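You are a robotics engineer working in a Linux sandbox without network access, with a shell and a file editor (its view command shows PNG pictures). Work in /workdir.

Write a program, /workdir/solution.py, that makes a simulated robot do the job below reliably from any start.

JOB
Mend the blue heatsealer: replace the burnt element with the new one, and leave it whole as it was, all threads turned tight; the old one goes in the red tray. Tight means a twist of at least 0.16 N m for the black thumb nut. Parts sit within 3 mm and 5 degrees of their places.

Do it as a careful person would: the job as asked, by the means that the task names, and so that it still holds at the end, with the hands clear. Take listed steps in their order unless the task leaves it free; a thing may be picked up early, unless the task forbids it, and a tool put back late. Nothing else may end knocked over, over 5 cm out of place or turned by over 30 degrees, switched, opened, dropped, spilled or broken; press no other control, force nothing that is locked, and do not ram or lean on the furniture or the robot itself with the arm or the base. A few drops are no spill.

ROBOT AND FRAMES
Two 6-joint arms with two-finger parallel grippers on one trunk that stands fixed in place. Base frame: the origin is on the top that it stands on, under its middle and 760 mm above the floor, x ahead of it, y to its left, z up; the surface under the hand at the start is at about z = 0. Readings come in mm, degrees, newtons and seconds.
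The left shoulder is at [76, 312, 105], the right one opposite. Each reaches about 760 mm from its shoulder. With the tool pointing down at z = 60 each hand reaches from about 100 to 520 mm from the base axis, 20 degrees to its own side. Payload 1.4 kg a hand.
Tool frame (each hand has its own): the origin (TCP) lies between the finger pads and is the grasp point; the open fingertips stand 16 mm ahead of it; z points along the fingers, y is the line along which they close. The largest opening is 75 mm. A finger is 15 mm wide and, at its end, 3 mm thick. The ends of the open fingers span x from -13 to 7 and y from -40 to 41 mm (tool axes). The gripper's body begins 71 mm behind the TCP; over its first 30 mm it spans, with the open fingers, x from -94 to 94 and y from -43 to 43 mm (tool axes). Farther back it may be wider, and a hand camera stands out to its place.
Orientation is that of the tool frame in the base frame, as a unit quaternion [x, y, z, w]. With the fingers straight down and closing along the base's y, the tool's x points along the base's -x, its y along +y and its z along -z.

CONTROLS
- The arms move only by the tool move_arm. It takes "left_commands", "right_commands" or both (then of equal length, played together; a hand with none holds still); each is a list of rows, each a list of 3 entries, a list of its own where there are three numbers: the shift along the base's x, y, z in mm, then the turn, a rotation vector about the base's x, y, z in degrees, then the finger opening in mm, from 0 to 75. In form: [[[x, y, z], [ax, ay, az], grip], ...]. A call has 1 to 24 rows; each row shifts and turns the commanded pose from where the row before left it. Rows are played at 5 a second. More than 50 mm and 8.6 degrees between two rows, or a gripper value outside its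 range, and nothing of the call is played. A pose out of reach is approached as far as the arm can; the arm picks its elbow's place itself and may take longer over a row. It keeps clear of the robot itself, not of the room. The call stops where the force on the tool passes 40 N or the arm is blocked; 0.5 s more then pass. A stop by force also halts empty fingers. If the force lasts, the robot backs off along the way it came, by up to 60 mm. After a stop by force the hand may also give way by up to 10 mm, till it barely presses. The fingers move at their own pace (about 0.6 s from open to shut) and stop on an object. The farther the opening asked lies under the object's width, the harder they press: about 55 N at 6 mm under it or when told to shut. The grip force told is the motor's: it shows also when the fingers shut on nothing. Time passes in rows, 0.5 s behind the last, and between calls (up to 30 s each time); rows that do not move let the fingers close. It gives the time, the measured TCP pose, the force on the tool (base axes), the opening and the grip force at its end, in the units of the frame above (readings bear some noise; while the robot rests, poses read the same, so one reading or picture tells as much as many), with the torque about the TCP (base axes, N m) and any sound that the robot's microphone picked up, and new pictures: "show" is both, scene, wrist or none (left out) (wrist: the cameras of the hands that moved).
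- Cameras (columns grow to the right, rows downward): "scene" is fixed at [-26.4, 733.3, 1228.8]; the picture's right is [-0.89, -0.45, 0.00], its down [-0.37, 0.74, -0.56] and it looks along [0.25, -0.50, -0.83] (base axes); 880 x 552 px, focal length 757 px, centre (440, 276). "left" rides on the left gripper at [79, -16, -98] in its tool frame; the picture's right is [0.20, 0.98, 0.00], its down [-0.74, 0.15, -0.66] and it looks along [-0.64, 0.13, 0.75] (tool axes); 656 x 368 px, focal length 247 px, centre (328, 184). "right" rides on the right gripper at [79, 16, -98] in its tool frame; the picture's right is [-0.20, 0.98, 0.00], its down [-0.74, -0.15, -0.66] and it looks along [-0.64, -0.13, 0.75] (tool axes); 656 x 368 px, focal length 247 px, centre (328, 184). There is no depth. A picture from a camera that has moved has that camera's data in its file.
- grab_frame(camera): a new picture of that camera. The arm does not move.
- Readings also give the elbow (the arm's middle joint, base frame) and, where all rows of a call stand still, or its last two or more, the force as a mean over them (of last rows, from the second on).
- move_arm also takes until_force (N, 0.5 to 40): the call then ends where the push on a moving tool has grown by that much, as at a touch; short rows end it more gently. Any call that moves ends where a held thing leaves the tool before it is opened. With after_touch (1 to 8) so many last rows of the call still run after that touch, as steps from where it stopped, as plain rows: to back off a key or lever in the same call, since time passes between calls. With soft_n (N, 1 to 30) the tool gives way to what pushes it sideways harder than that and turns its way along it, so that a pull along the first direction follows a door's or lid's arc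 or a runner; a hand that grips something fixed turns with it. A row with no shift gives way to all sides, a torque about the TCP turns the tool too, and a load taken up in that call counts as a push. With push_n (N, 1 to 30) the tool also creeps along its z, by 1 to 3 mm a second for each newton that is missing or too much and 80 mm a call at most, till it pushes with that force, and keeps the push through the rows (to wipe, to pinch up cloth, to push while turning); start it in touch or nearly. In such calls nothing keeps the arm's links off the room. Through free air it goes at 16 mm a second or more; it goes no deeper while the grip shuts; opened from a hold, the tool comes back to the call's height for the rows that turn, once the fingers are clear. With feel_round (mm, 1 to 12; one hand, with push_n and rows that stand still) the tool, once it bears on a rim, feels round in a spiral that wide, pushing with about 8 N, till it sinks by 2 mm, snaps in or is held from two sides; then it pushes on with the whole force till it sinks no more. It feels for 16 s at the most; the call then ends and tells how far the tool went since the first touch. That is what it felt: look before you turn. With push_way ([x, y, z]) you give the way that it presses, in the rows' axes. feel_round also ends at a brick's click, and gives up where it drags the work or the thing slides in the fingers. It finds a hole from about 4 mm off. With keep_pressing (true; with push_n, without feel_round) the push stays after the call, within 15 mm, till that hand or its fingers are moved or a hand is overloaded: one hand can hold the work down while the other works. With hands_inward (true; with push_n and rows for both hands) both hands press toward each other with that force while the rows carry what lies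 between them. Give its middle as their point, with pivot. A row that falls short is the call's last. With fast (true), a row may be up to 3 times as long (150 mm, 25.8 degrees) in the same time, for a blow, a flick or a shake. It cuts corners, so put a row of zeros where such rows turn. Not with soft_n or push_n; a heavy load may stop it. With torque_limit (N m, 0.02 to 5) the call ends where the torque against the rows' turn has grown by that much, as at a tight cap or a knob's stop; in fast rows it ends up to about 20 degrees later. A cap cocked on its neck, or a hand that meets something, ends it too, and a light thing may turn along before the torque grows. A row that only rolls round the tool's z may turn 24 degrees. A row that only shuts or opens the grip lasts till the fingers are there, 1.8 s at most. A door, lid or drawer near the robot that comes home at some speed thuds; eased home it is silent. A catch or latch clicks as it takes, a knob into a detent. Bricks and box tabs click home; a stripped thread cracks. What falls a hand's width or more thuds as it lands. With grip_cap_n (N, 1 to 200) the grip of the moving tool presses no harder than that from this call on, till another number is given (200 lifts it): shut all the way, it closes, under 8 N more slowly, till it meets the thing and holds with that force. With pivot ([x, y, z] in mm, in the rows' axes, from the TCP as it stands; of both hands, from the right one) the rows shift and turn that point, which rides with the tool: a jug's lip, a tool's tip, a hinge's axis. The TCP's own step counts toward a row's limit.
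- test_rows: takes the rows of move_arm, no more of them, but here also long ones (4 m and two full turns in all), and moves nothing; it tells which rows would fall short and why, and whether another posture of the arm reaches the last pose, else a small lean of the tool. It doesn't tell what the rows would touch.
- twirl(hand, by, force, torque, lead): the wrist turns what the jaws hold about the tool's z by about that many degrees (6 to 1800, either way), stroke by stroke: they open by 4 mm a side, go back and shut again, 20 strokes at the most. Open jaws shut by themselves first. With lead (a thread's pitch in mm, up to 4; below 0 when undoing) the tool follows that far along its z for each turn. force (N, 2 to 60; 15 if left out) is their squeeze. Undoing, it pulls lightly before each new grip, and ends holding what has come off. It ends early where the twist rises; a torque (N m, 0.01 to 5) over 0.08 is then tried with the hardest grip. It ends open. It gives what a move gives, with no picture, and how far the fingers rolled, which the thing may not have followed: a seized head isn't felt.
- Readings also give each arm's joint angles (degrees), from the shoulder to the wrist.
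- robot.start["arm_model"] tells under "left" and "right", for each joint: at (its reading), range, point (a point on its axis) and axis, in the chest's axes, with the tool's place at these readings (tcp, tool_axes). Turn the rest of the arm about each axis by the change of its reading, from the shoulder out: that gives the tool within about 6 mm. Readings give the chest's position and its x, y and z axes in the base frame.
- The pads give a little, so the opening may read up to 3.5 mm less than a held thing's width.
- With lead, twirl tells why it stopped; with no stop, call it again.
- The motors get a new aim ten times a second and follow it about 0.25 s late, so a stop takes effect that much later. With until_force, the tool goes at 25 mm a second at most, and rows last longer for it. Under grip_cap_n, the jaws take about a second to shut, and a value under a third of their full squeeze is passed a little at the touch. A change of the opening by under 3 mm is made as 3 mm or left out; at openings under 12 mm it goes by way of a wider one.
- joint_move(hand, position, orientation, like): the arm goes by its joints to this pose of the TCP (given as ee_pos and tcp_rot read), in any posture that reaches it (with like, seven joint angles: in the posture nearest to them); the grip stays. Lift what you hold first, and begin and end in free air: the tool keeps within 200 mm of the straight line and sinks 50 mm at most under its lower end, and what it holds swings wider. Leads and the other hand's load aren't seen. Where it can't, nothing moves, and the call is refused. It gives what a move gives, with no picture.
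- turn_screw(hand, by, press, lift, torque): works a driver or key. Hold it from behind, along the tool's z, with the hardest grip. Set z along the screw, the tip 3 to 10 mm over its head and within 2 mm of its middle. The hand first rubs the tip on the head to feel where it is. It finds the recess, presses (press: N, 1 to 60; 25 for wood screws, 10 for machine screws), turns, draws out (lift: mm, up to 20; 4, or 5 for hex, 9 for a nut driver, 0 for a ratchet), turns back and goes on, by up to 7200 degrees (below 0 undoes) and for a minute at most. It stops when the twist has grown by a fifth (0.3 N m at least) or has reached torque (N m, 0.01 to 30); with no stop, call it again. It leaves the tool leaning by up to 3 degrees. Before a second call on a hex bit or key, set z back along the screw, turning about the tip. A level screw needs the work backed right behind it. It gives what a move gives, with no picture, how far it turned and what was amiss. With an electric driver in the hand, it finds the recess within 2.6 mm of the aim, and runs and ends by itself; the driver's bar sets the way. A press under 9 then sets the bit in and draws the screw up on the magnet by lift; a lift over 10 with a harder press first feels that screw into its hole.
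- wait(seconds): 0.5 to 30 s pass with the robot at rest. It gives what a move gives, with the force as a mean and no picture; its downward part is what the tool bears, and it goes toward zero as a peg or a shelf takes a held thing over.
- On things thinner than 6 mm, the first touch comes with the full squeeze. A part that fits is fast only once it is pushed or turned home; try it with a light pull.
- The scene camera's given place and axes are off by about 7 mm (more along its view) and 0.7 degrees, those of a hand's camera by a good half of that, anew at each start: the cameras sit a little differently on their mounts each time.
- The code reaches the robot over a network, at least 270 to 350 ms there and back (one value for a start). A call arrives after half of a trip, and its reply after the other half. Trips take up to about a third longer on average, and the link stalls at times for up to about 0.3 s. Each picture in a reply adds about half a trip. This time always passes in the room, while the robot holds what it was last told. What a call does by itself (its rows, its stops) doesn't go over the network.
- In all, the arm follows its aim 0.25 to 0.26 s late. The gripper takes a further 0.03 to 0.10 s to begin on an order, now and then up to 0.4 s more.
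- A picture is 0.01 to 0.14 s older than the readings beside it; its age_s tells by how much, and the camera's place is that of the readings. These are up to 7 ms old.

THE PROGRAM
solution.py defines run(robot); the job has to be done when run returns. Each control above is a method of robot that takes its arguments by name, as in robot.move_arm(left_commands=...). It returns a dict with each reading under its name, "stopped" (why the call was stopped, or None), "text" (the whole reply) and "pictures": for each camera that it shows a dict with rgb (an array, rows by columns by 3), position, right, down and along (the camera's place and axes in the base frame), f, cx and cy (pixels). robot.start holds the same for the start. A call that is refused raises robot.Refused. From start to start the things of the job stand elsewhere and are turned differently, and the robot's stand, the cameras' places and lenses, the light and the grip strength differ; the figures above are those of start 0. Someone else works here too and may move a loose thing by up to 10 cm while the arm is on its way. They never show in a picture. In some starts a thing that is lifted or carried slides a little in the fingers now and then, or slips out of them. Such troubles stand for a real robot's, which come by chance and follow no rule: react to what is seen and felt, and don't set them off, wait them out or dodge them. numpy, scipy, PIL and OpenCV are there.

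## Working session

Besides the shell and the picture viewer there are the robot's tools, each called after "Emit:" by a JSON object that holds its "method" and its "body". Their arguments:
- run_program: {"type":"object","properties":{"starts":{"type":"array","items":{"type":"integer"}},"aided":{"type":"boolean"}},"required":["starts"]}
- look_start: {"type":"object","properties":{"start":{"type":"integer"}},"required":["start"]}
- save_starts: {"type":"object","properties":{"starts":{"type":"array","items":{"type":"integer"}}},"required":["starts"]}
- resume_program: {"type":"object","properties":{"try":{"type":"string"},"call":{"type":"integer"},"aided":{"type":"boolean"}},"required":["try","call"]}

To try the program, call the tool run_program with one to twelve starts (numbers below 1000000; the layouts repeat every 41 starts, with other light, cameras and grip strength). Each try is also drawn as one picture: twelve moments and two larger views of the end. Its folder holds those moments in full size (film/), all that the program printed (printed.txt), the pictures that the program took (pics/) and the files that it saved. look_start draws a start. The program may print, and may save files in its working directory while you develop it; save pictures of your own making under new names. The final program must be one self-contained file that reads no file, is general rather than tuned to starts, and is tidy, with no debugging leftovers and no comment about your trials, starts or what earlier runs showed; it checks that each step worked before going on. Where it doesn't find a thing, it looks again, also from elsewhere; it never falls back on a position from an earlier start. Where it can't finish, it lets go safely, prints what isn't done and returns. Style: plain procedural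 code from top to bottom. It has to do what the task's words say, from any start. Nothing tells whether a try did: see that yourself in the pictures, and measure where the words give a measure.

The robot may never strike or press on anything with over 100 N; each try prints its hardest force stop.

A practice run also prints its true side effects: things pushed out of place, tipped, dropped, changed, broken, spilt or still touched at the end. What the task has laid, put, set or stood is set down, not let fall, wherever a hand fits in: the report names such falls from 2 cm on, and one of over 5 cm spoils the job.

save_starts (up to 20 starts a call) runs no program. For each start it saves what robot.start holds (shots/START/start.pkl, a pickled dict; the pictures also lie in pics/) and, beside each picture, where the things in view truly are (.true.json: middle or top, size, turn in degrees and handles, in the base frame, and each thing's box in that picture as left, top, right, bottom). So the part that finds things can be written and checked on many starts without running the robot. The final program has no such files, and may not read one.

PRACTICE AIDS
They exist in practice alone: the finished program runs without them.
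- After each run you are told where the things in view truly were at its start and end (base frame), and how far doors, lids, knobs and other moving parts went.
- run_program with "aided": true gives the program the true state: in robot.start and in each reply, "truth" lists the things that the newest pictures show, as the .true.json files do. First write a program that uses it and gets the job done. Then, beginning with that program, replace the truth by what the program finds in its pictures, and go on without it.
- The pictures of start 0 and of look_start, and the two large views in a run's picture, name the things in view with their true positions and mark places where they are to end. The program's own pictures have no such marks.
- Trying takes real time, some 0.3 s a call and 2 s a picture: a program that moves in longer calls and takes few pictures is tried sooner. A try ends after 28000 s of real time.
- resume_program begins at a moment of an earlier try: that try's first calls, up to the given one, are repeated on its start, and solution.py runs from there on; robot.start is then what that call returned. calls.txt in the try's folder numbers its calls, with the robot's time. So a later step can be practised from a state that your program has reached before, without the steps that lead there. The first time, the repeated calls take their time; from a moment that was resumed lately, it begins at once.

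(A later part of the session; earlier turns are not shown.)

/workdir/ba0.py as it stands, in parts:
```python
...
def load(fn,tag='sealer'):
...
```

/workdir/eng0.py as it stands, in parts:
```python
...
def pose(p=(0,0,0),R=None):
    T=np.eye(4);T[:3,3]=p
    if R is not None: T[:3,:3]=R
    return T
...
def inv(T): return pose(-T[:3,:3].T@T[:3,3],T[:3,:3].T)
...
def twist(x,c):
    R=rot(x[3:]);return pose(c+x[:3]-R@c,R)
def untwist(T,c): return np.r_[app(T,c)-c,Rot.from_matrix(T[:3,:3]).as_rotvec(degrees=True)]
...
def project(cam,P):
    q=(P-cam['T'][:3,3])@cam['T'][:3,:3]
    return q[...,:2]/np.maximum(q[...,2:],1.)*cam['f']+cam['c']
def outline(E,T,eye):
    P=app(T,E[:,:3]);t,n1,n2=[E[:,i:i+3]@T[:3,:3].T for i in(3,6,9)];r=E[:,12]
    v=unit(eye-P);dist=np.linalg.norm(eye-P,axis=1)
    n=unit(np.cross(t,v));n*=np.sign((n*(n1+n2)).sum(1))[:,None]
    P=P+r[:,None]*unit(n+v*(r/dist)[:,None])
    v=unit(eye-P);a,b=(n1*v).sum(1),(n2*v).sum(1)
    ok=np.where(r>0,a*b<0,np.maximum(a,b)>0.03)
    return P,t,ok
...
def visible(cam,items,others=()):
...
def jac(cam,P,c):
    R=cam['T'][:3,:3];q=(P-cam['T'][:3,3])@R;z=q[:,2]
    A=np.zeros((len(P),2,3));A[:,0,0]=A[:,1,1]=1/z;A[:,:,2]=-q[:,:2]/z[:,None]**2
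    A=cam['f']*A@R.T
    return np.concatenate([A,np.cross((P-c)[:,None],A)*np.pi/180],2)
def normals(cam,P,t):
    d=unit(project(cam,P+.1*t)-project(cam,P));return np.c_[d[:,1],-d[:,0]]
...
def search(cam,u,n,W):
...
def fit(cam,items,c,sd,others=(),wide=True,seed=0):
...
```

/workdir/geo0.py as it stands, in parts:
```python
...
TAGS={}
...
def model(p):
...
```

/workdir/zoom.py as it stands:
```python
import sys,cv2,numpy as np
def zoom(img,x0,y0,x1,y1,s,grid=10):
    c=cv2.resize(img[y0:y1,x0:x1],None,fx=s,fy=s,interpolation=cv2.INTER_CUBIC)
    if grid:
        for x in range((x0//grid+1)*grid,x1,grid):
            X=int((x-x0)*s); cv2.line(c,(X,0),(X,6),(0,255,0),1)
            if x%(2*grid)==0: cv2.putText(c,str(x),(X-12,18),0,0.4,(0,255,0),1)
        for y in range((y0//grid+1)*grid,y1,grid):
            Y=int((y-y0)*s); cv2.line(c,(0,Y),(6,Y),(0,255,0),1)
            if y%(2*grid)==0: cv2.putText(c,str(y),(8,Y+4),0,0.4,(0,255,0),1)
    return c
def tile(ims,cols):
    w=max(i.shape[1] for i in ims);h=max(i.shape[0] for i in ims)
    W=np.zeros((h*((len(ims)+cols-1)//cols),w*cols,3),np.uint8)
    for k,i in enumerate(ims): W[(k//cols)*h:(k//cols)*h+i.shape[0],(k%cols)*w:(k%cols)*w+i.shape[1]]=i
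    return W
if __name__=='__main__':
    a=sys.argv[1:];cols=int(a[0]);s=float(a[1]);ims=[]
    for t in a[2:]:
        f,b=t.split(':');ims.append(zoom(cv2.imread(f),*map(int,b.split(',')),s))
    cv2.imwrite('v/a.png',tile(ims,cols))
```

View /workdir/v/a.png

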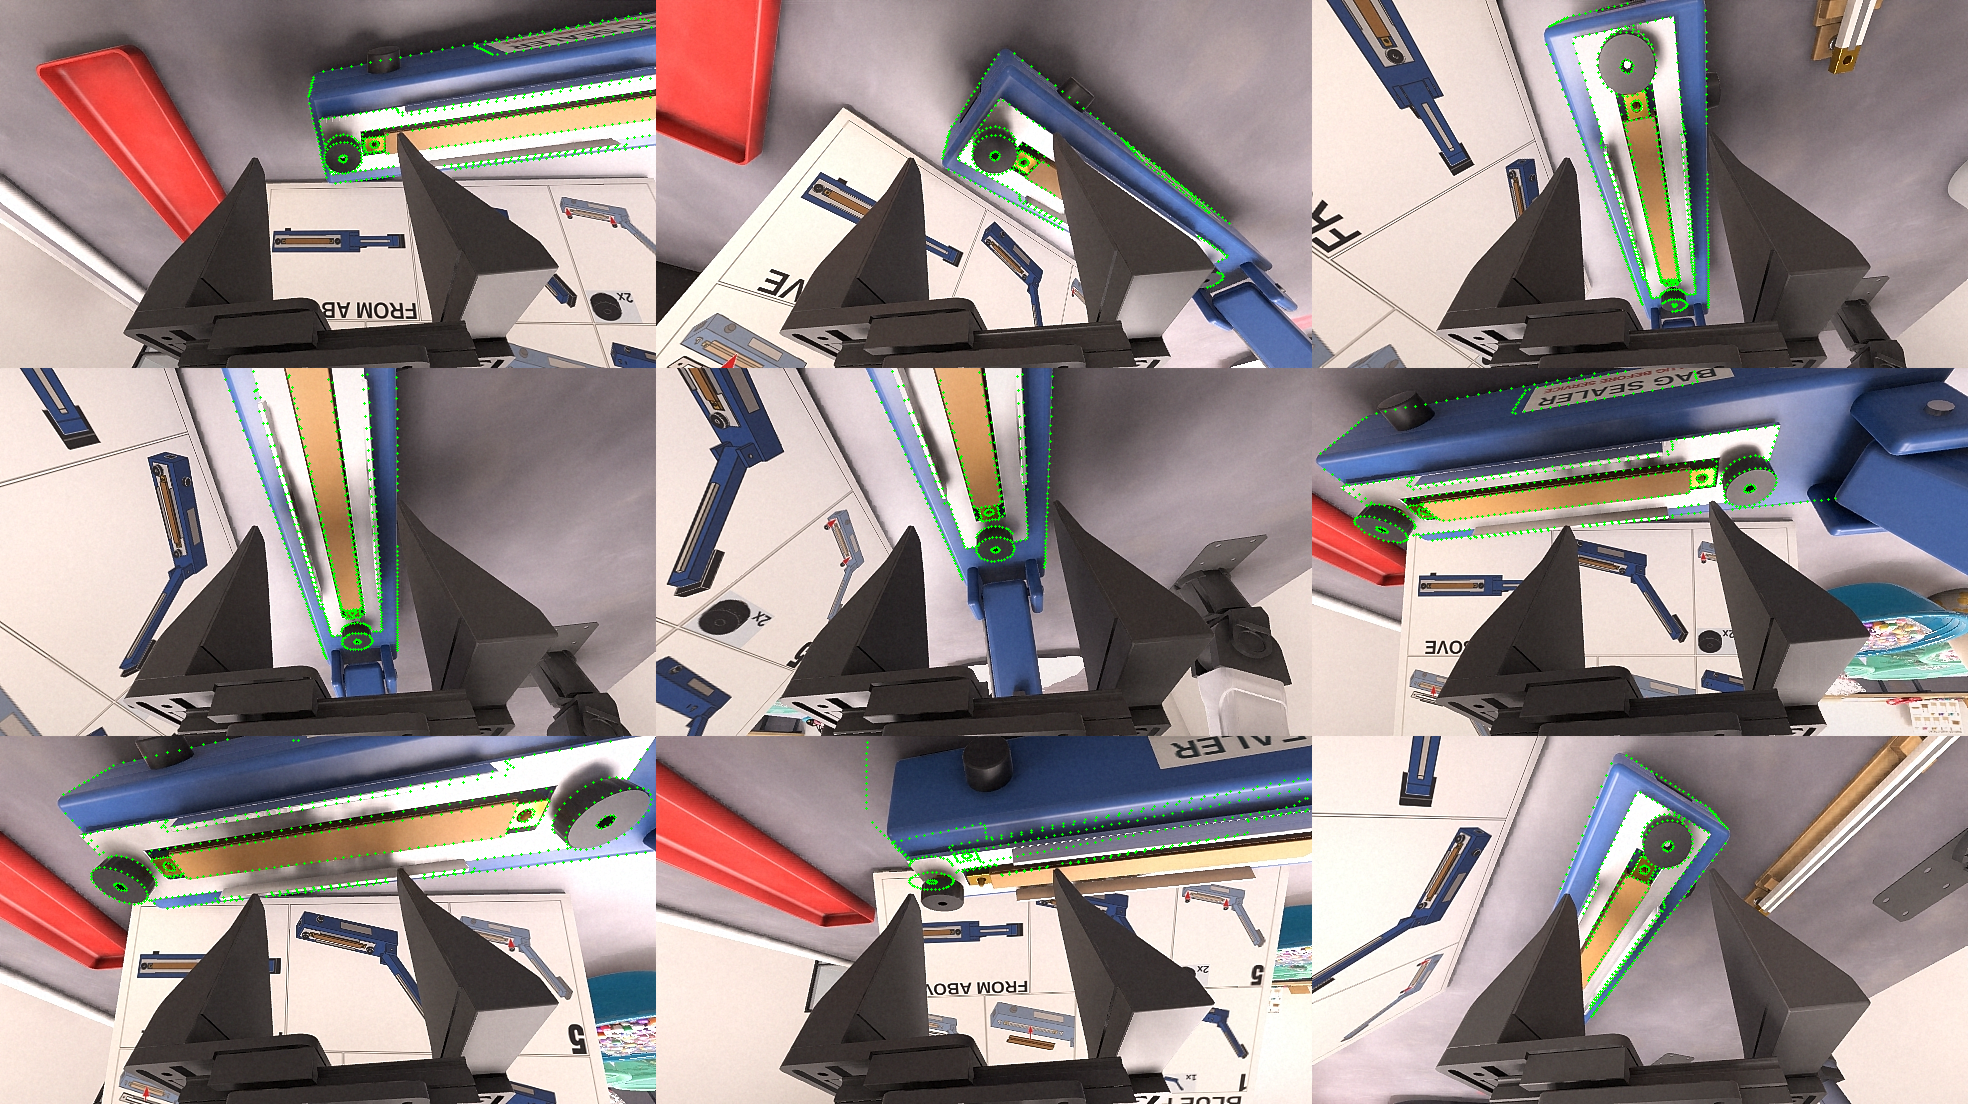

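```bash
cd /workdir; cat > ba1.py <<'E'
from ba0 import *
import geo0
def bundle(cams,model,PAR,free,iters=4,Ws=(6,4,3,2,2)):
    PAR=dict(PAR)
    for W in Ws:
        M=model(PAR);Ms=[model(dict(PAR,**{k:PAR[k]+.01})) for k in free];n=len(free);blocks=[]
        for cam in cams:
            r=fit(cam,[(M,cam['fitT'])],cam['tool'][:3,3],[5,5,5,2.5,2.5,2.5],wide=False);cam['fitT']=T=r['T']@cam['fitT'];cam['share']=r['share']
            P,t,ok=visible(cam,[(M,T)]);u=project(cam,P[ok]);nr=normals(cam,P[ok],t[ok]);off,w=search(cam,u,nr,W)
            Jp=np.stack([((project(cam,outline(m['edges'],T,cam['T'][:3,3])[0][ok])-u)*nr).sum(1)/.01 for m in Ms],1)
            Jc=np.einsum('ni,nij->nj',nr,jac(cam,P[ok],cam['tool'][:3,3]))
            blocks.append((Jp,Jc,off,w,M['edges'][ok,13]))
        dp=np.zeros(n);dcs=[np.zeros(6)]*len(blocks)
        for k in range(6):
            A=np.eye(n)*.05;b=np.zeros(n);keep=[]
            for (Jp,Jc,off,w,tag),dc in zip(blocks,dcs):
                ww=w/(1+((off-Jp@dp-Jc@dc)/(.25*W))**2)**2
                Ci=np.linalg.inv((Jc*ww[:,None]).T@Jc+np.eye(6)*.01);B=(Jp*ww[:,None]).T@Jc;bc=(Jc*ww[:,None]).T@off
                A+=(Jp*ww[:,None]).T@Jp-B@Ci@B.T;b+=(Jp*ww[:,None]).T@off-B@Ci@bc;keep.append((Ci,B,bc))
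            dp=np.linalg.solve(A,b);dcs=[Ci@(bc-B.T@dp) for Ci,B,bc in keep]
        for k,d in zip(free,dp): PAR[k]+=d
    sd=np.sqrt(np.diag(np.linalg.inv(A)))*.4
    print(', '.join(f'{k}={PAR[k]:.2f}({s:.2f})' for k,s in zip(free,sd)))
    off,w,tag=[np.concatenate([b[i] for b in blocks]) for i in(2,3,4)]
    for nme,i in TAGS.items():
        m=tag==i;g=m&(w>.2)
        if g.sum()>3: print(f'{nme:14s} n={m.sum():5d} found={g.sum()/m.sum():.2f} in1={(g&(abs(off)<1)).sum()/m.sum():.2f} med={np.median(abs(off[g])):.2f}')
    return PAR
if __name__=='__main__':
    cams=load('runs/004_start8/log.pkl')+load('runs/004_start9/log.pkl');PAR.update(gx=70,lx0=-5);M=model(PAR)
    for cam in cams:
        rs=[fit(cam,[(M,cam['Ts'])],cam['tool'][:3,3],[5,5,5,2.5,2.5,2.5],seed=s) for s in range(3)]
        r=max(rs,key=lambda r:r['share']);cam['fitT']=r['T']@cam['Ts'];cam['share']=r['share']
    cams=[c for c in cams if c['share']>.6];print(len(cams))
    P=bundle(cams,model,PAR,[k for k in PAR if k not in('nx','nz1')])
    pickle.dump([dict(q=c['e']['read'][c['h']+'_joint angles'],tool=c['tool'],true=c['Ts']@inv(c['fitT'])@c['tool'],start=c['start']['arm_model'],cmd=c['e']['cmd'],share=c['share']) for c in cams],open('obs.pkl','wb'))
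E
python3 ba1.py; cat > armfit.py <<'E'
from eng0 import *
import pickle,kin
from scipy.optimize import least_squares
np.set_printoptions(suppress=True,precision=2,linewidth=160)
O=pickle.load(open('obs.pkl','rb'))
groups={}
for o in O: groups.setdefault(str(o['start']['right']['at']),[]).append(o)
for g in groups.values():
    m=g[0]['start']['right']
    def res(x):
        dq=np.insert(x[:6],2,0);R=[]
        for o in g:
            q=np.array(o['q']);T=kin.fk(m,q+dq)@inv(kin.fk(m,q))@o['tool']
            T=T@twist(x[6:12],np.zeros(3))
            R.append(untwist(o['true']@inv(T),T[:3,3]))
        return np.array(R)
    for sd in(.01,3):
        r=least_squares(lambda x:np.r_[(res(x)*[1,1,1,3,3,3]).ravel(),x[:6]/5,x[6:]/sd],np.zeros(12))
        print(r.x,res(r.x).std(0))
    for o,e in zip(g,res(r.x)): print(np.array(o['q']),e,untwist(o['true']@inv(o['tool']),o['tool'][:3,3]))
E
python3 armfit.py
```

```text
39
bx0=-132.86(0.03), bx1=190.00(1.79), by=40.08(0.02), br=5.64(0.07), bz0=4.46(0.07), fx=127.02(0.02), fy=23.99(0.01), fz=64.99(0.02), wx=99.91(0.03), wy=10.16(0.01), gx=69.60(0.03), gt=2.32(0.01), gz=73.84(0.02), cx=83.90(0.02), cy=8.54(0.01), cz=69.97(0.02), ex=97.76(0.02), ey=6.04(0.02), ez=67.46(0.02), px=90.01(0.02), pr=2.70(0.02), nr=12.23(0.01), nz0=70.25(0.03), nh=2.54(0.01), lx0=-3.15(0.03), lx1=91.32(0.07), lz0=15.43(0.07), lz1=46.12(0.05)
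body_top       n= 2470 found=0.99 in1=0.97 med=0.10
body_bot       n=  616 found=0.92 in1=0.76 med=0.14
body_vert      n=  322 found=1.00 in1=0.99 med=0.09
body_end       n=  231 found=0.87 in1=0.83 med=0.11
body_endbot    n=  130 found=0.95 in1=0.91 med=0.14
label_long     n=  616 found=1.00 in1=1.00 med=0.14
label_end      n=  306 found=0.97 in1=0.87 med=0.14
frame_long     n= 1254 found=1.00 in1=1.00 med=0.12
frame_end      n=  395 found=0.99 in1=0.96 med=0.19
window_long    n= 1724 found=1.00 in1=1.00 med=0.21
window_end     n=  213 found=1.00 in1=1.00 med=0.32
cover_long     n= 2562 found=1.00 in1=0.93 med=0.13
cover_end      n=  354 found=1.00 in1=0.96 med=0.27
flange_out     n= 1908 found=1.00 in1=1.00 med=0.12
flange_in      n= 1918 found=0.83 in1=0.77 med=0.22
el_end         n=  310 found=1.00 in1=0.93 med=0.19
el_long        n=  610 found=1.00 in1=0.96 med=0.23
flange_end     n=  252 found=1.00 in1=0.96 med=0.19
el_hole        n=  670 found=0.99 in1=0.92 med=0.31
nut_top        n= 1715 found=0.98 in1=0.93 med=0.16
nut_bot        n=  764 found=0.99 in1=0.90 med=0.24
nut_hole       n=  621 found=1.00 in1=0.97 med=0.21
[-0.48  2.15 -2.01  2.68  1.1  -1.72  0.    0.   -0.    0.    0.   -0.  ] [0.77 1.69 1.4  0.16 0.26 0.18]
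[-0.6   2.09 -1.82  2.35  1.02 -0.93  0.59  0.15 -0.66  0.05  0.26 -0.94] [0.82 1.49 1.36 0.15 0.23 0.19]
[21.4 13.5  0.  89.3 77.1 89.5 21.2] [ 0.88  2.13  0.03 -0.02 -0.3  -0.19] [ 1.1  -4.6  -1.08 -1.93  2.07  1.1 ]
[21.5 14.   0.  93.3 71.9 89.5 21.2] [ 0.59  1.62  0.22 -0.02 -0.2  -0.17] [ 0.73 -5.18 -1.12 -1.96  2.15  1.11]
[ 25.5  18.4   0.   88.6  72.9  89.9 -18.8] [ 1.43  2.11  0.36  0.15 -0.16 -0.24] [ 2.19 -5.24 -0.96 -2.08  1.96  1.05]
[ 29.8  14.6   0.   94.2  71.7  89.9 -59.5] [-0.01  1.04 -1.02  0.15 -0.12 -0.17] [ 1.76 -6.02 -2.1  -2.24  1.66  1.14]
[ 37.1  20.    0.   86.6  73.1  89.8 -52.9] [ 0.53  0.65 -0.05  0.13 -0.24 -0.11] [ 3.07 -6.55 -1.99 -2.5   1.23  1.18]
[ 40.7  24.3   0.   80.5  74.8  89.8 -49.4] [ 1.1   0.29  1.14  0.   -0.19 -0.11] [ 3.99 -7.07 -1.42 -2.72  1.13  1.18]
[ 43.9  29.2   0.   73.3  77.2  89.8 -46.2] [ 0.98  0.32  0.89 -0.08 -0.18 -0.14] [ 4.15 -7.23 -2.34 -2.88  1.    1.15]
[ 46.4  32.8   0.   67.   76.7  86.9 -43.8] [ 1.48 -0.23  2.65 -0.31  0.07 -0.11] [ 4.93 -8.15 -1.87 -3.16  1.    1.12]
[ 48.4  34.4   0.   62.   72.7  80.6 -41.1] [ 0.02 -1.81  1.31 -0.37  0.33  0.02] [  4.02 -10.    -5.25  -3.25   0.86   1.08]
[48.4 29.6  0.  66.7 64.4 90.9  2.9] [ 0.45 -1.52 -0.76 -0.19  0.54  0.13] [ 4.15 -9.48 -7.85 -3.43  1.32  0.99]
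[ 46.2  29.5   0.   69.1  70.4 100.4  44.3] [-0.51 -0.45  0.68 -0.19  0.1   0.36] [ 2.08 -8.18 -5.35 -3.3   1.48  1.39]
[37.1 28.2  0.  72.7 75.  93.6 37.2] [-0.37 -0.06  0.77 -0.29 -0.12  0.14] [ 1.14 -7.67 -3.69 -2.88  1.69  1.34]
[36.6 27.9  0.  74.9 69.8 95.6 36.4] [-0.49  1.38  0.64 -0.12  0.13  0.24] [ 0.89 -6.45 -4.33 -2.82  1.95  1.37]
[ 46.3   7.1   0.  104.2  47.7 110.9  42.4] [ 1.58 -2.95 -3.38  0.04  0.12  0.28] [ 4.17 -9.58 -7.37 -3.46  1.56  0.95]
[23.  21.1  0.  85.  73.6 90.4 42.3] [ 0.64  3.04  0.96 -0.16 -0.38  0.26] [ 0.71 -3.97 -1.99 -2.07  1.95  1.53]
[ 36.   12.1   0.   95.   73.1  90.1 -93. ] [-0.96 -0.5  -1.65 -0.02  0.3  -0.23] [ 1.87 -7.   -3.41 -2.52  1.68  1.08]
[ 36.1  17.4   0.   80.   76.4  82.3 -53.6] [-1.11  0.15 -0.3  -0.21  0.02 -0.02] [ 1.67 -7.16 -3.48 -2.82  1.23  1.14]
[39.4 10.1  0.  85.2 75.1 88.7 -5.6] [-0.33 -1.37 -1.89  0.07  0.15  0.04] [ 2.3  -8.08 -3.93 -2.78  1.51  1.15]
[38.1 10.   0.  85.3 77.1 95.8 37.2] [-0.66 -1.29 -1.48 -0.07 -0.09  0.22] [ 1.34 -7.7  -3.7  -2.82  1.66  1.35]
[-0.48  1.48 -1.33  1.63  0.27 -0.99  0.    0.   -0.    0.    0.   -0.  ] [0.73 1.27 1.08 0.25 0.27 0.19]
[-0.59  1.45 -0.9   1.1   0.15 -0.53  0.29  0.06 -1.81  0.13  0.2  -0.58] [0.75 1.15 1.01 0.24 0.24 0.2 ]
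[21.  13.3  0.  89.7 77.2 89.4 21. ] [ 0.34  1.83  1.18  0.1  -0.43 -0.3 ] [ 1.12 -1.79  0.24 -0.74  1.26  0.23]
[21.1 13.4  0.  94.1 71.8 89.4 21.1] [ 0.21  0.84  1.03  0.16 -0.29 -0.26] [ 0.79 -2.89 -0.04 -0.69  1.39  0.27]
[ 25.6  18.    0.   89.   72.7  89.9 -18.7] [ 0.47  1.3   0.65  0.35 -0.   -0.22] [ 1.31 -2.81 -0.8  -0.72  1.48  0.32]
[ 29.7  14.8   0.   93.8  72.   89.8 -59.6] [-0.15  0.82 -0.64  0.21 -0.09 -0.2 ] [ 1.12 -3.15 -2.11 -0.91  1.15  0.34]
[ 37.1  20.    0.   86.1  73.7  89.7 -52.9] [ 0.45  0.47 -0.13  0.11 -0.24 -0.12] [ 2.26 -3.58 -2.16 -1.18  0.86  0.41]
[ 40.6  23.8   0.   80.7  75.2  89.6 -49.5] [ 0.7   0.33  0.24  0.03 -0.16 -0.12] [ 2.77 -3.81 -2.16 -1.34  0.87  0.41]
[ 43.9  29.    0.   72.8  77.9  89.6 -46.1] [ 1.18  0.31  0.69 -0.06 -0.11 -0.11] [ 3.49 -3.97 -2.2  -1.5   0.85  0.42]
[ 46.7  32.3   0.   67.   77.1  86.9 -43.1] [ 0.04  0.92  0.35 -0.49 -0.01 -0.  ] [ 2.68 -3.63 -3.28 -1.98  0.8   0.5 ]
[ 48.5  34.6   0.   61.5  72.9  80.4 -40.6] [ 1.   -1.65  0.93 -0.44  0.15  0.05] [ 4.15 -6.57 -3.92 -1.96  0.74  0.49]
[48.6 30.   0.  66.4 64.4 91.1  3.2] [ 1.51 -0.96 -0.86 -0.67  0.63 -0.17] [ 4.23 -5.77 -6.   -2.47  1.43  0.22]
[ 46.1  29.4   0.   69.2  70.3 100.3  44.3] [-0.18  0.05  0.29 -0.22 -0.01  0.32] [ 1.75 -4.33 -4.14 -1.92  1.23  0.75]
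[36.9 28.2  0.  72.8 75.  93.4 36.9] [-0.55 -0.1   0.58 -0.24 -0.23  0.09] [ 0.92 -4.37 -2.68 -1.57  1.22  0.59]
[36.7 27.7  0.  75.  69.8 95.8 36.6] [-0.31  1.03  0.6  -0.06  0.04  0.18] [ 0.94 -3.48 -3.06 -1.47  1.5   0.66]
[ 46.4   7.2   0.  103.8  48.2 111.   42.6] [ 1.33 -2.89 -2.11 -0.17  0.02  0.21] [ 2.58 -6.65 -5.36 -2.11  1.28  0.48]
[ 36.1  -5.4   0.  117.   43.8 107.4  32.3] [ 0.13  0.22 -2.26  0.04 -0.17  0.48] [ 0.54 -3.45 -4.39 -1.7   1.3   0.73]
[22.9 21.1  0.  84.9 73.5 90.6 42.1] [ 0.28  2.22  1.54  0.03 -0.43  0.14] [ 0.9  -1.78 -0.62 -0.8   1.28  0.66]
[ 36.   12.4   0.   94.8  73.4  90.  -93.1] [-1.38 -0.26 -1.06 -0.06  0.16 -0.19] [ 0.52 -3.91 -2.98 -1.19  1.2   0.35]
[ 36.2  17.3   0.   80.1  76.4  82.3 -53.6] [-0.8  -0.16  0.1  -0.11 -0.25  0.01] [ 1.46 -4.34 -2.49 -1.39  0.69  0.48]
[39.6 10.3  0.  84.6 75.3 88.7 -5.3] [ 0.35 -1.04 -0.8  -0.03  0.29 -0.06] [ 2.44 -4.59 -2.55 -1.54  1.4   0.41]
[38.1 10.   0.  85.2 76.8 95.9 37.1] [-1.07  0.08 -0.62 -0.11 -0.06  0.22] [ 0.59 -3.16 -2.39 -1.55  1.36  0.69]
```

```bash
cd /workdir; cat > armfit2.py <<'E'
from eng0 import *
import pickle,kin,sys
np.set_printoptions(suppress=True,precision=2,linewidth=170)
O=pickle.load(open(sys.argv[1] if len(sys.argv)>1 else 'obs.pkl','rb'))
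groups={}
for o in O: groups.setdefault(str(o['start']['right']['at'])+o.get('h','right'),[]).append(o)
idx=[0,1,3,4,5,6]
def J(m,q):
    T=kin.fk(m,q);o=[]
    for j in idx:
        d=np.zeros(7);d[j]=.01;o.append(untwist(kin.fk(m,q+d)@inv(T),T[:3,3])/.01)
    return np.array(o).T,T
def adj(T,c):
    return np.array([untwist(T@twist(e*.001,np.zeros(3))@inv(T),c)/.001 for e in np.eye(6)]).T
for g in groups.values():
    m=g[0]['start'][g[0].get('h','right')]
    F={};y=[]
    for o in g:
        q=np.array(o['q']);Jq,T=J(m,q);c=T[:3,3]
        y.append(untwist(o['true']@inv(o['tool']),o['tool'][:3,3]))
        qc,_=kin.ik(m,*o['cmd'],q);lag=(qc-q)[idx];o['lag']=lag
        r=np.radians(q)
        f=dict(off=Jq*3,gain=Jq*(q[idx]-[30,20,80,70,90,0])*.05,base=adj(pose((60,-300,0)),c)*[5,5,5,1,1,1],tool=adj(T,c)*[1,1,1,.3,.3,.3],back=Jq*np.tanh(lag/.2)*.3,
               sin2=np.c_[Jq*np.sin(2*r[idx]),Jq*np.cos(2*r[idx])],sin4=np.c_[Jq*np.sin(4*r[idx]),Jq*np.cos(4*r[idx])]*.5)
        for k,v in f.items(): F.setdefault(k,[]).append(v)
    w=np.tile([1/.3,1/.3,1/.3,10,10,10],len(g));y=np.concatenate(y)
    for ks in [['off'],['off','gain'],['off','base'],['off','back'],['off','gain','back'],['off','gain','base'],['off','gain','tool'],['off','gain','base','back','tool'],['off','sin2','tool','back'],['off','gain','sin4','tool','back']]:
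        A=np.concatenate([np.concatenate(F[k]) for k in ks],1);Aw=A*w[:,None]
        x=np.linalg.solve(Aw.T@Aw+np.eye(A.shape[1]),Aw.T@(y*w));e=(y-A@x).reshape(-1,6)
        print(ks,e.std(0),x if len(x)<=18 else '')
    print()
E
python3 armfit2.py
```

```text
['off'] [0.76 1.69 1.39 0.16 0.26 0.18] [-0.17  0.72 -0.68  0.91  0.35 -0.59]
['off', 'gain'] [0.89 1.19 0.85 0.2  0.24 0.25] [-0.11  0.74 -0.69  0.93  0.36 -0.58 -0.34 -0.48 -0.21 -0.31 -0.29 -0.04]
['off', 'base'] [0.57 0.62 0.53 0.1  0.22 0.14] [ 0.12 -0.01  0.03  1.06  0.12 -0.28  3.06 -0.13 -1.17 -0.45 -0.76  0.04]
['off', 'back'] [0.73 1.47 1.09 0.19 0.21 0.12] [-0.15  0.73 -0.69  0.92  0.36 -0.58 -0.55 -0.29  0.27  0.04 -0.35 -0.19]
['off', 'gain', 'back'] [0.81 0.93 0.71 0.22 0.22 0.22] [-0.11  0.74 -0.69  0.92  0.36 -0.56 -0.3  -0.43 -0.22 -0.29 -0.05 -0.01 -0.47 -0.11  0.36  0.27 -0.31 -0.3 ]
['off', 'gain', 'base'] [0.61 0.53 0.51 0.09 0.18 0.11] [ 0.12 -0.07 -0.01  1.18  0.18 -0.28  0.04  0.1  -0.01 -0.2  -0.29 -0.05  3.17  0.14 -1.56 -0.27 -0.73  0.04]
['off', 'gain', 'tool'] [0.87 1.   0.86 0.23 0.22 0.23] [-0.14  0.73 -0.75  0.95  0.36 -0.59 -0.29 -0.46 -0.2  -0.43 -0.07 -0.05  0.63  0.78  0.86 -0.24  0.64 -0.24]
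['off', 'gain', 'base', 'back', 'tool'] [0.23 0.41 0.41 0.07 0.13 0.05] 
['off', 'sin2', 'tool', 'back'] [0.62 0.77 0.63 0.18 0.19 0.22] 
['off', 'gain', 'sin4', 'tool', 'back'] [0.61 0.77 0.62 0.18 0.19 0.2 ] 

['off'] [0.72 1.28 1.07 0.25 0.27 0.19] [-0.16  0.49 -0.45  0.55  0.08 -0.33]
['off', 'gain'] [0.69 0.89 0.87 0.26 0.26 0.24] [-0.12  0.5  -0.46  0.56  0.1  -0.32 -0.27 -0.16 -0.07 -0.26 -0.27 -0.04]
['off', 'base'] [0.64 0.82 0.43 0.16 0.25 0.15] [-0.08  0.17  0.17  0.46 -0.21 -0.24  1.98  0.01 -0.23 -0.43 -1.06 -0.03]
['off', 'back'] [0.69 1.14 0.79 0.24 0.21 0.13] [-0.15  0.5  -0.46  0.55  0.09 -0.33 -0.44 -0.15  0.36 -0.16 -0.31  0.01]
['off', 'gain', 'back'] [0.58 0.68 0.72 0.25 0.21 0.2 ] [-0.11  0.5  -0.46  0.56  0.1  -0.32 -0.31 -0.09 -0.04 -0.1  -0.13 -0.01 -0.52 -0.11  0.35 -0.1  -0.3   0.  ]
['off', 'gain', 'base'] [0.64 0.71 0.46 0.14 0.22 0.14] [-0.08  0.1   0.12  0.61 -0.14 -0.23  0.04  0.11 -0.05 -0.24 -0.29 -0.03  2.13  0.32 -0.72 -0.22 -1.01 -0.03]
['off', 'gain', 'tool'] [0.72 0.82 0.87 0.26 0.24 0.23] [-0.15  0.49 -0.4   0.48  0.08 -0.34 -0.24 -0.15 -0.07 -0.25 -0.1  -0.04  0.28  0.44 -0.66  0.11  0.49 -0.14]
['off', 'gain', 'base', 'back', 'tool'] [0.33 0.54 0.36 0.1  0.18 0.08] 
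['off', 'sin2', 'tool', 'back'] [0.48 0.59 0.64 0.21 0.18 0.2 ] 
['off', 'gain', 'sin4', 'tool', 'back'] [0.4  0.55 0.61 0.2  0.17 0.18] 
```

```bash
cd /workdir; cat >> armfit2.py <<'E'
    prev=None
    for o in g:
        q=np.array(o['q'])
        if prev is not None: print((q-prev)[idx],o['lag'])
        prev=q
E
python3 armfit2.py | grep -v "^\['"
```

```text
[ 0.1  0.5  4.  -5.2  0.   0. ] [ 0.05  0.52  0.54 -0.27  0.5   0.36]
[  4.    4.4  -4.7   1.    0.4 -40. ] [ 0.29  0.33 -0.22 -0.01  0.1  -0.41]
[  4.3  -3.8   5.6  -1.2   0.  -40.7] [ 0.28 -0.64  0.35 -0.22  0.1  -0.41]
[ 7.3  5.4 -7.6  1.4 -0.1  6.6] [ 0.33  0.67 -0.85  0.47  0.2   0.34]
[ 3.6  4.3 -6.1  1.7  0.   3.5] [ 0.29  0.78 -0.96  0.57  0.2   0.39]
[ 3.2  4.9 -7.2  2.4  0.   3.2] [ 0.3   0.87 -1.17  0.59  0.2   0.4 ]
[ 2.5  3.6 -6.3 -0.5 -2.9  2.4] [ 0.26  0.84 -1.09  0.11 -0.33  0.58]
[ 2.   1.6 -5.  -4.  -6.3  2.7] [ 0.07  0.99 -1.46  0.02 -0.48  0.56]
[ 0.  -4.8  4.7 -8.3 10.3 44. ] [ 0.25 -0.8   0.4  -0.26  0.35  0.54]
[-2.2 -0.1  2.4  6.   9.5 41.4] [-0.37  0.12  0.43 -0.13  0.3   0.55]
[-9.1 -1.3  3.6  4.6 -6.8 -7.1] [-0.4  -0.85  0.57  0.37 -0.62 -0.6 ]
[-0.5 -0.3  2.2 -5.2  2.  -0.8] [-0.34 -0.91  0.86 -0.65  0.29 -0.55]
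[  9.7 -20.8  29.3 -22.1  15.3   6. ] [ 0.32 -0.55  0.4  -0.48  0.41  0.11]
[-23.3  14.  -19.2  25.9 -20.5  -0.1] [-0.28  0.71 -0.82  0.41 -0.4   0.43]
[  13.    -9.    10.    -0.5   -0.3 -135.3] [ 0.21 -0.64  0.35  0.08 -0.1  -0.79]
[  0.1   5.3 -15.    3.3  -7.8  39.4] [ 0.12  0.51 -0.7   0.44 -0.36  0.25]
[ 3.3 -7.3  5.2 -1.3  6.4 48. ] [ 0.37 -0.62  0.2   0.05  0.39  0.45]
[-1.3 -0.1  0.1  2.   7.1 42.8] [-0.21 -0.6   0.11  0.17  0.32  0.27]

[ 0.1  0.1  4.4 -5.4  0.   0.1] [ 0.45  1.11 -0.23 -0.18  0.6   0.46]
[  4.5   4.6  -5.1   0.9   0.5 -39.8] [ 0.18  0.72 -0.6   0.18  0.1  -0.51]
[  4.1  -3.2   4.8  -0.7  -0.1 -40.9] [ 0.37 -0.84  0.76 -0.52  0.2  -0.32]
[ 7.4  5.2 -7.7  1.7 -0.1  6.7] [ 0.32  0.67 -0.33 -0.13  0.3   0.33]
[ 3.5  3.8 -5.4  1.5 -0.1  3.4] [ 0.38  1.28 -1.14  0.16  0.4   0.49]
[ 3.3  5.2 -7.9  2.7  0.   3.4] [ 0.29  1.07 -0.64 -0.12  0.4   0.3 ]
[ 2.8  3.3 -5.8 -0.8 -2.7  3. ] [-0.05  1.33 -1.07 -0.3  -0.33 -0.13]
[ 1.8  2.3 -5.5 -4.2 -6.5  2.5] [-0.04  0.79 -0.93 -0.2  -0.28  0.05]
[ 0.1 -4.6  4.9 -8.5 10.7 43.8] [ 0.05 -1.21  0.73 -0.28  0.15  0.24]
[-2.5 -0.6  2.8  5.9  9.2 41.1] [-0.26  0.22  0.35 -0.04  0.4   0.55]
[-9.2 -1.2  3.6  4.7 -6.9 -7.4] [-0.2  -0.86  0.5   0.35 -0.42 -0.3 ]
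[-0.2 -0.5  2.2 -5.2  2.4 -0.3] [-0.43 -0.72  0.79 -0.66  0.1  -0.74]
[  9.7 -20.5  28.8 -21.6  15.2   6. ] [ 0.22 -0.65  0.82 -1.    0.31 -0.09]
[-10.3 -12.6  13.2  -4.4  -3.6 -10.3] [-1.01 -0.36  0.45 -0.77 -0.69 -0.97]
[-13.2  26.5 -32.1  29.7 -16.8   9.8] [-0.17  0.7  -0.7   0.5  -0.6   0.64]
[  13.1   -8.7    9.9   -0.1   -0.6 -135.2] [ 0.2  -0.93  0.56 -0.22 -0.   -0.69]
[  0.2   4.9 -14.7   3.   -7.7  39.5] [ 0.01  0.6  -0.78  0.43 -0.35  0.24]
[ 3.4 -7.   4.5 -1.1  6.4 48.3] [ 0.17 -0.83  0.83 -0.16  0.39  0.15]
[-1.5 -0.3  0.6  1.5  7.2 42.4] [-0.21 -0.61  0.24  0.46  0.22  0.38]
```

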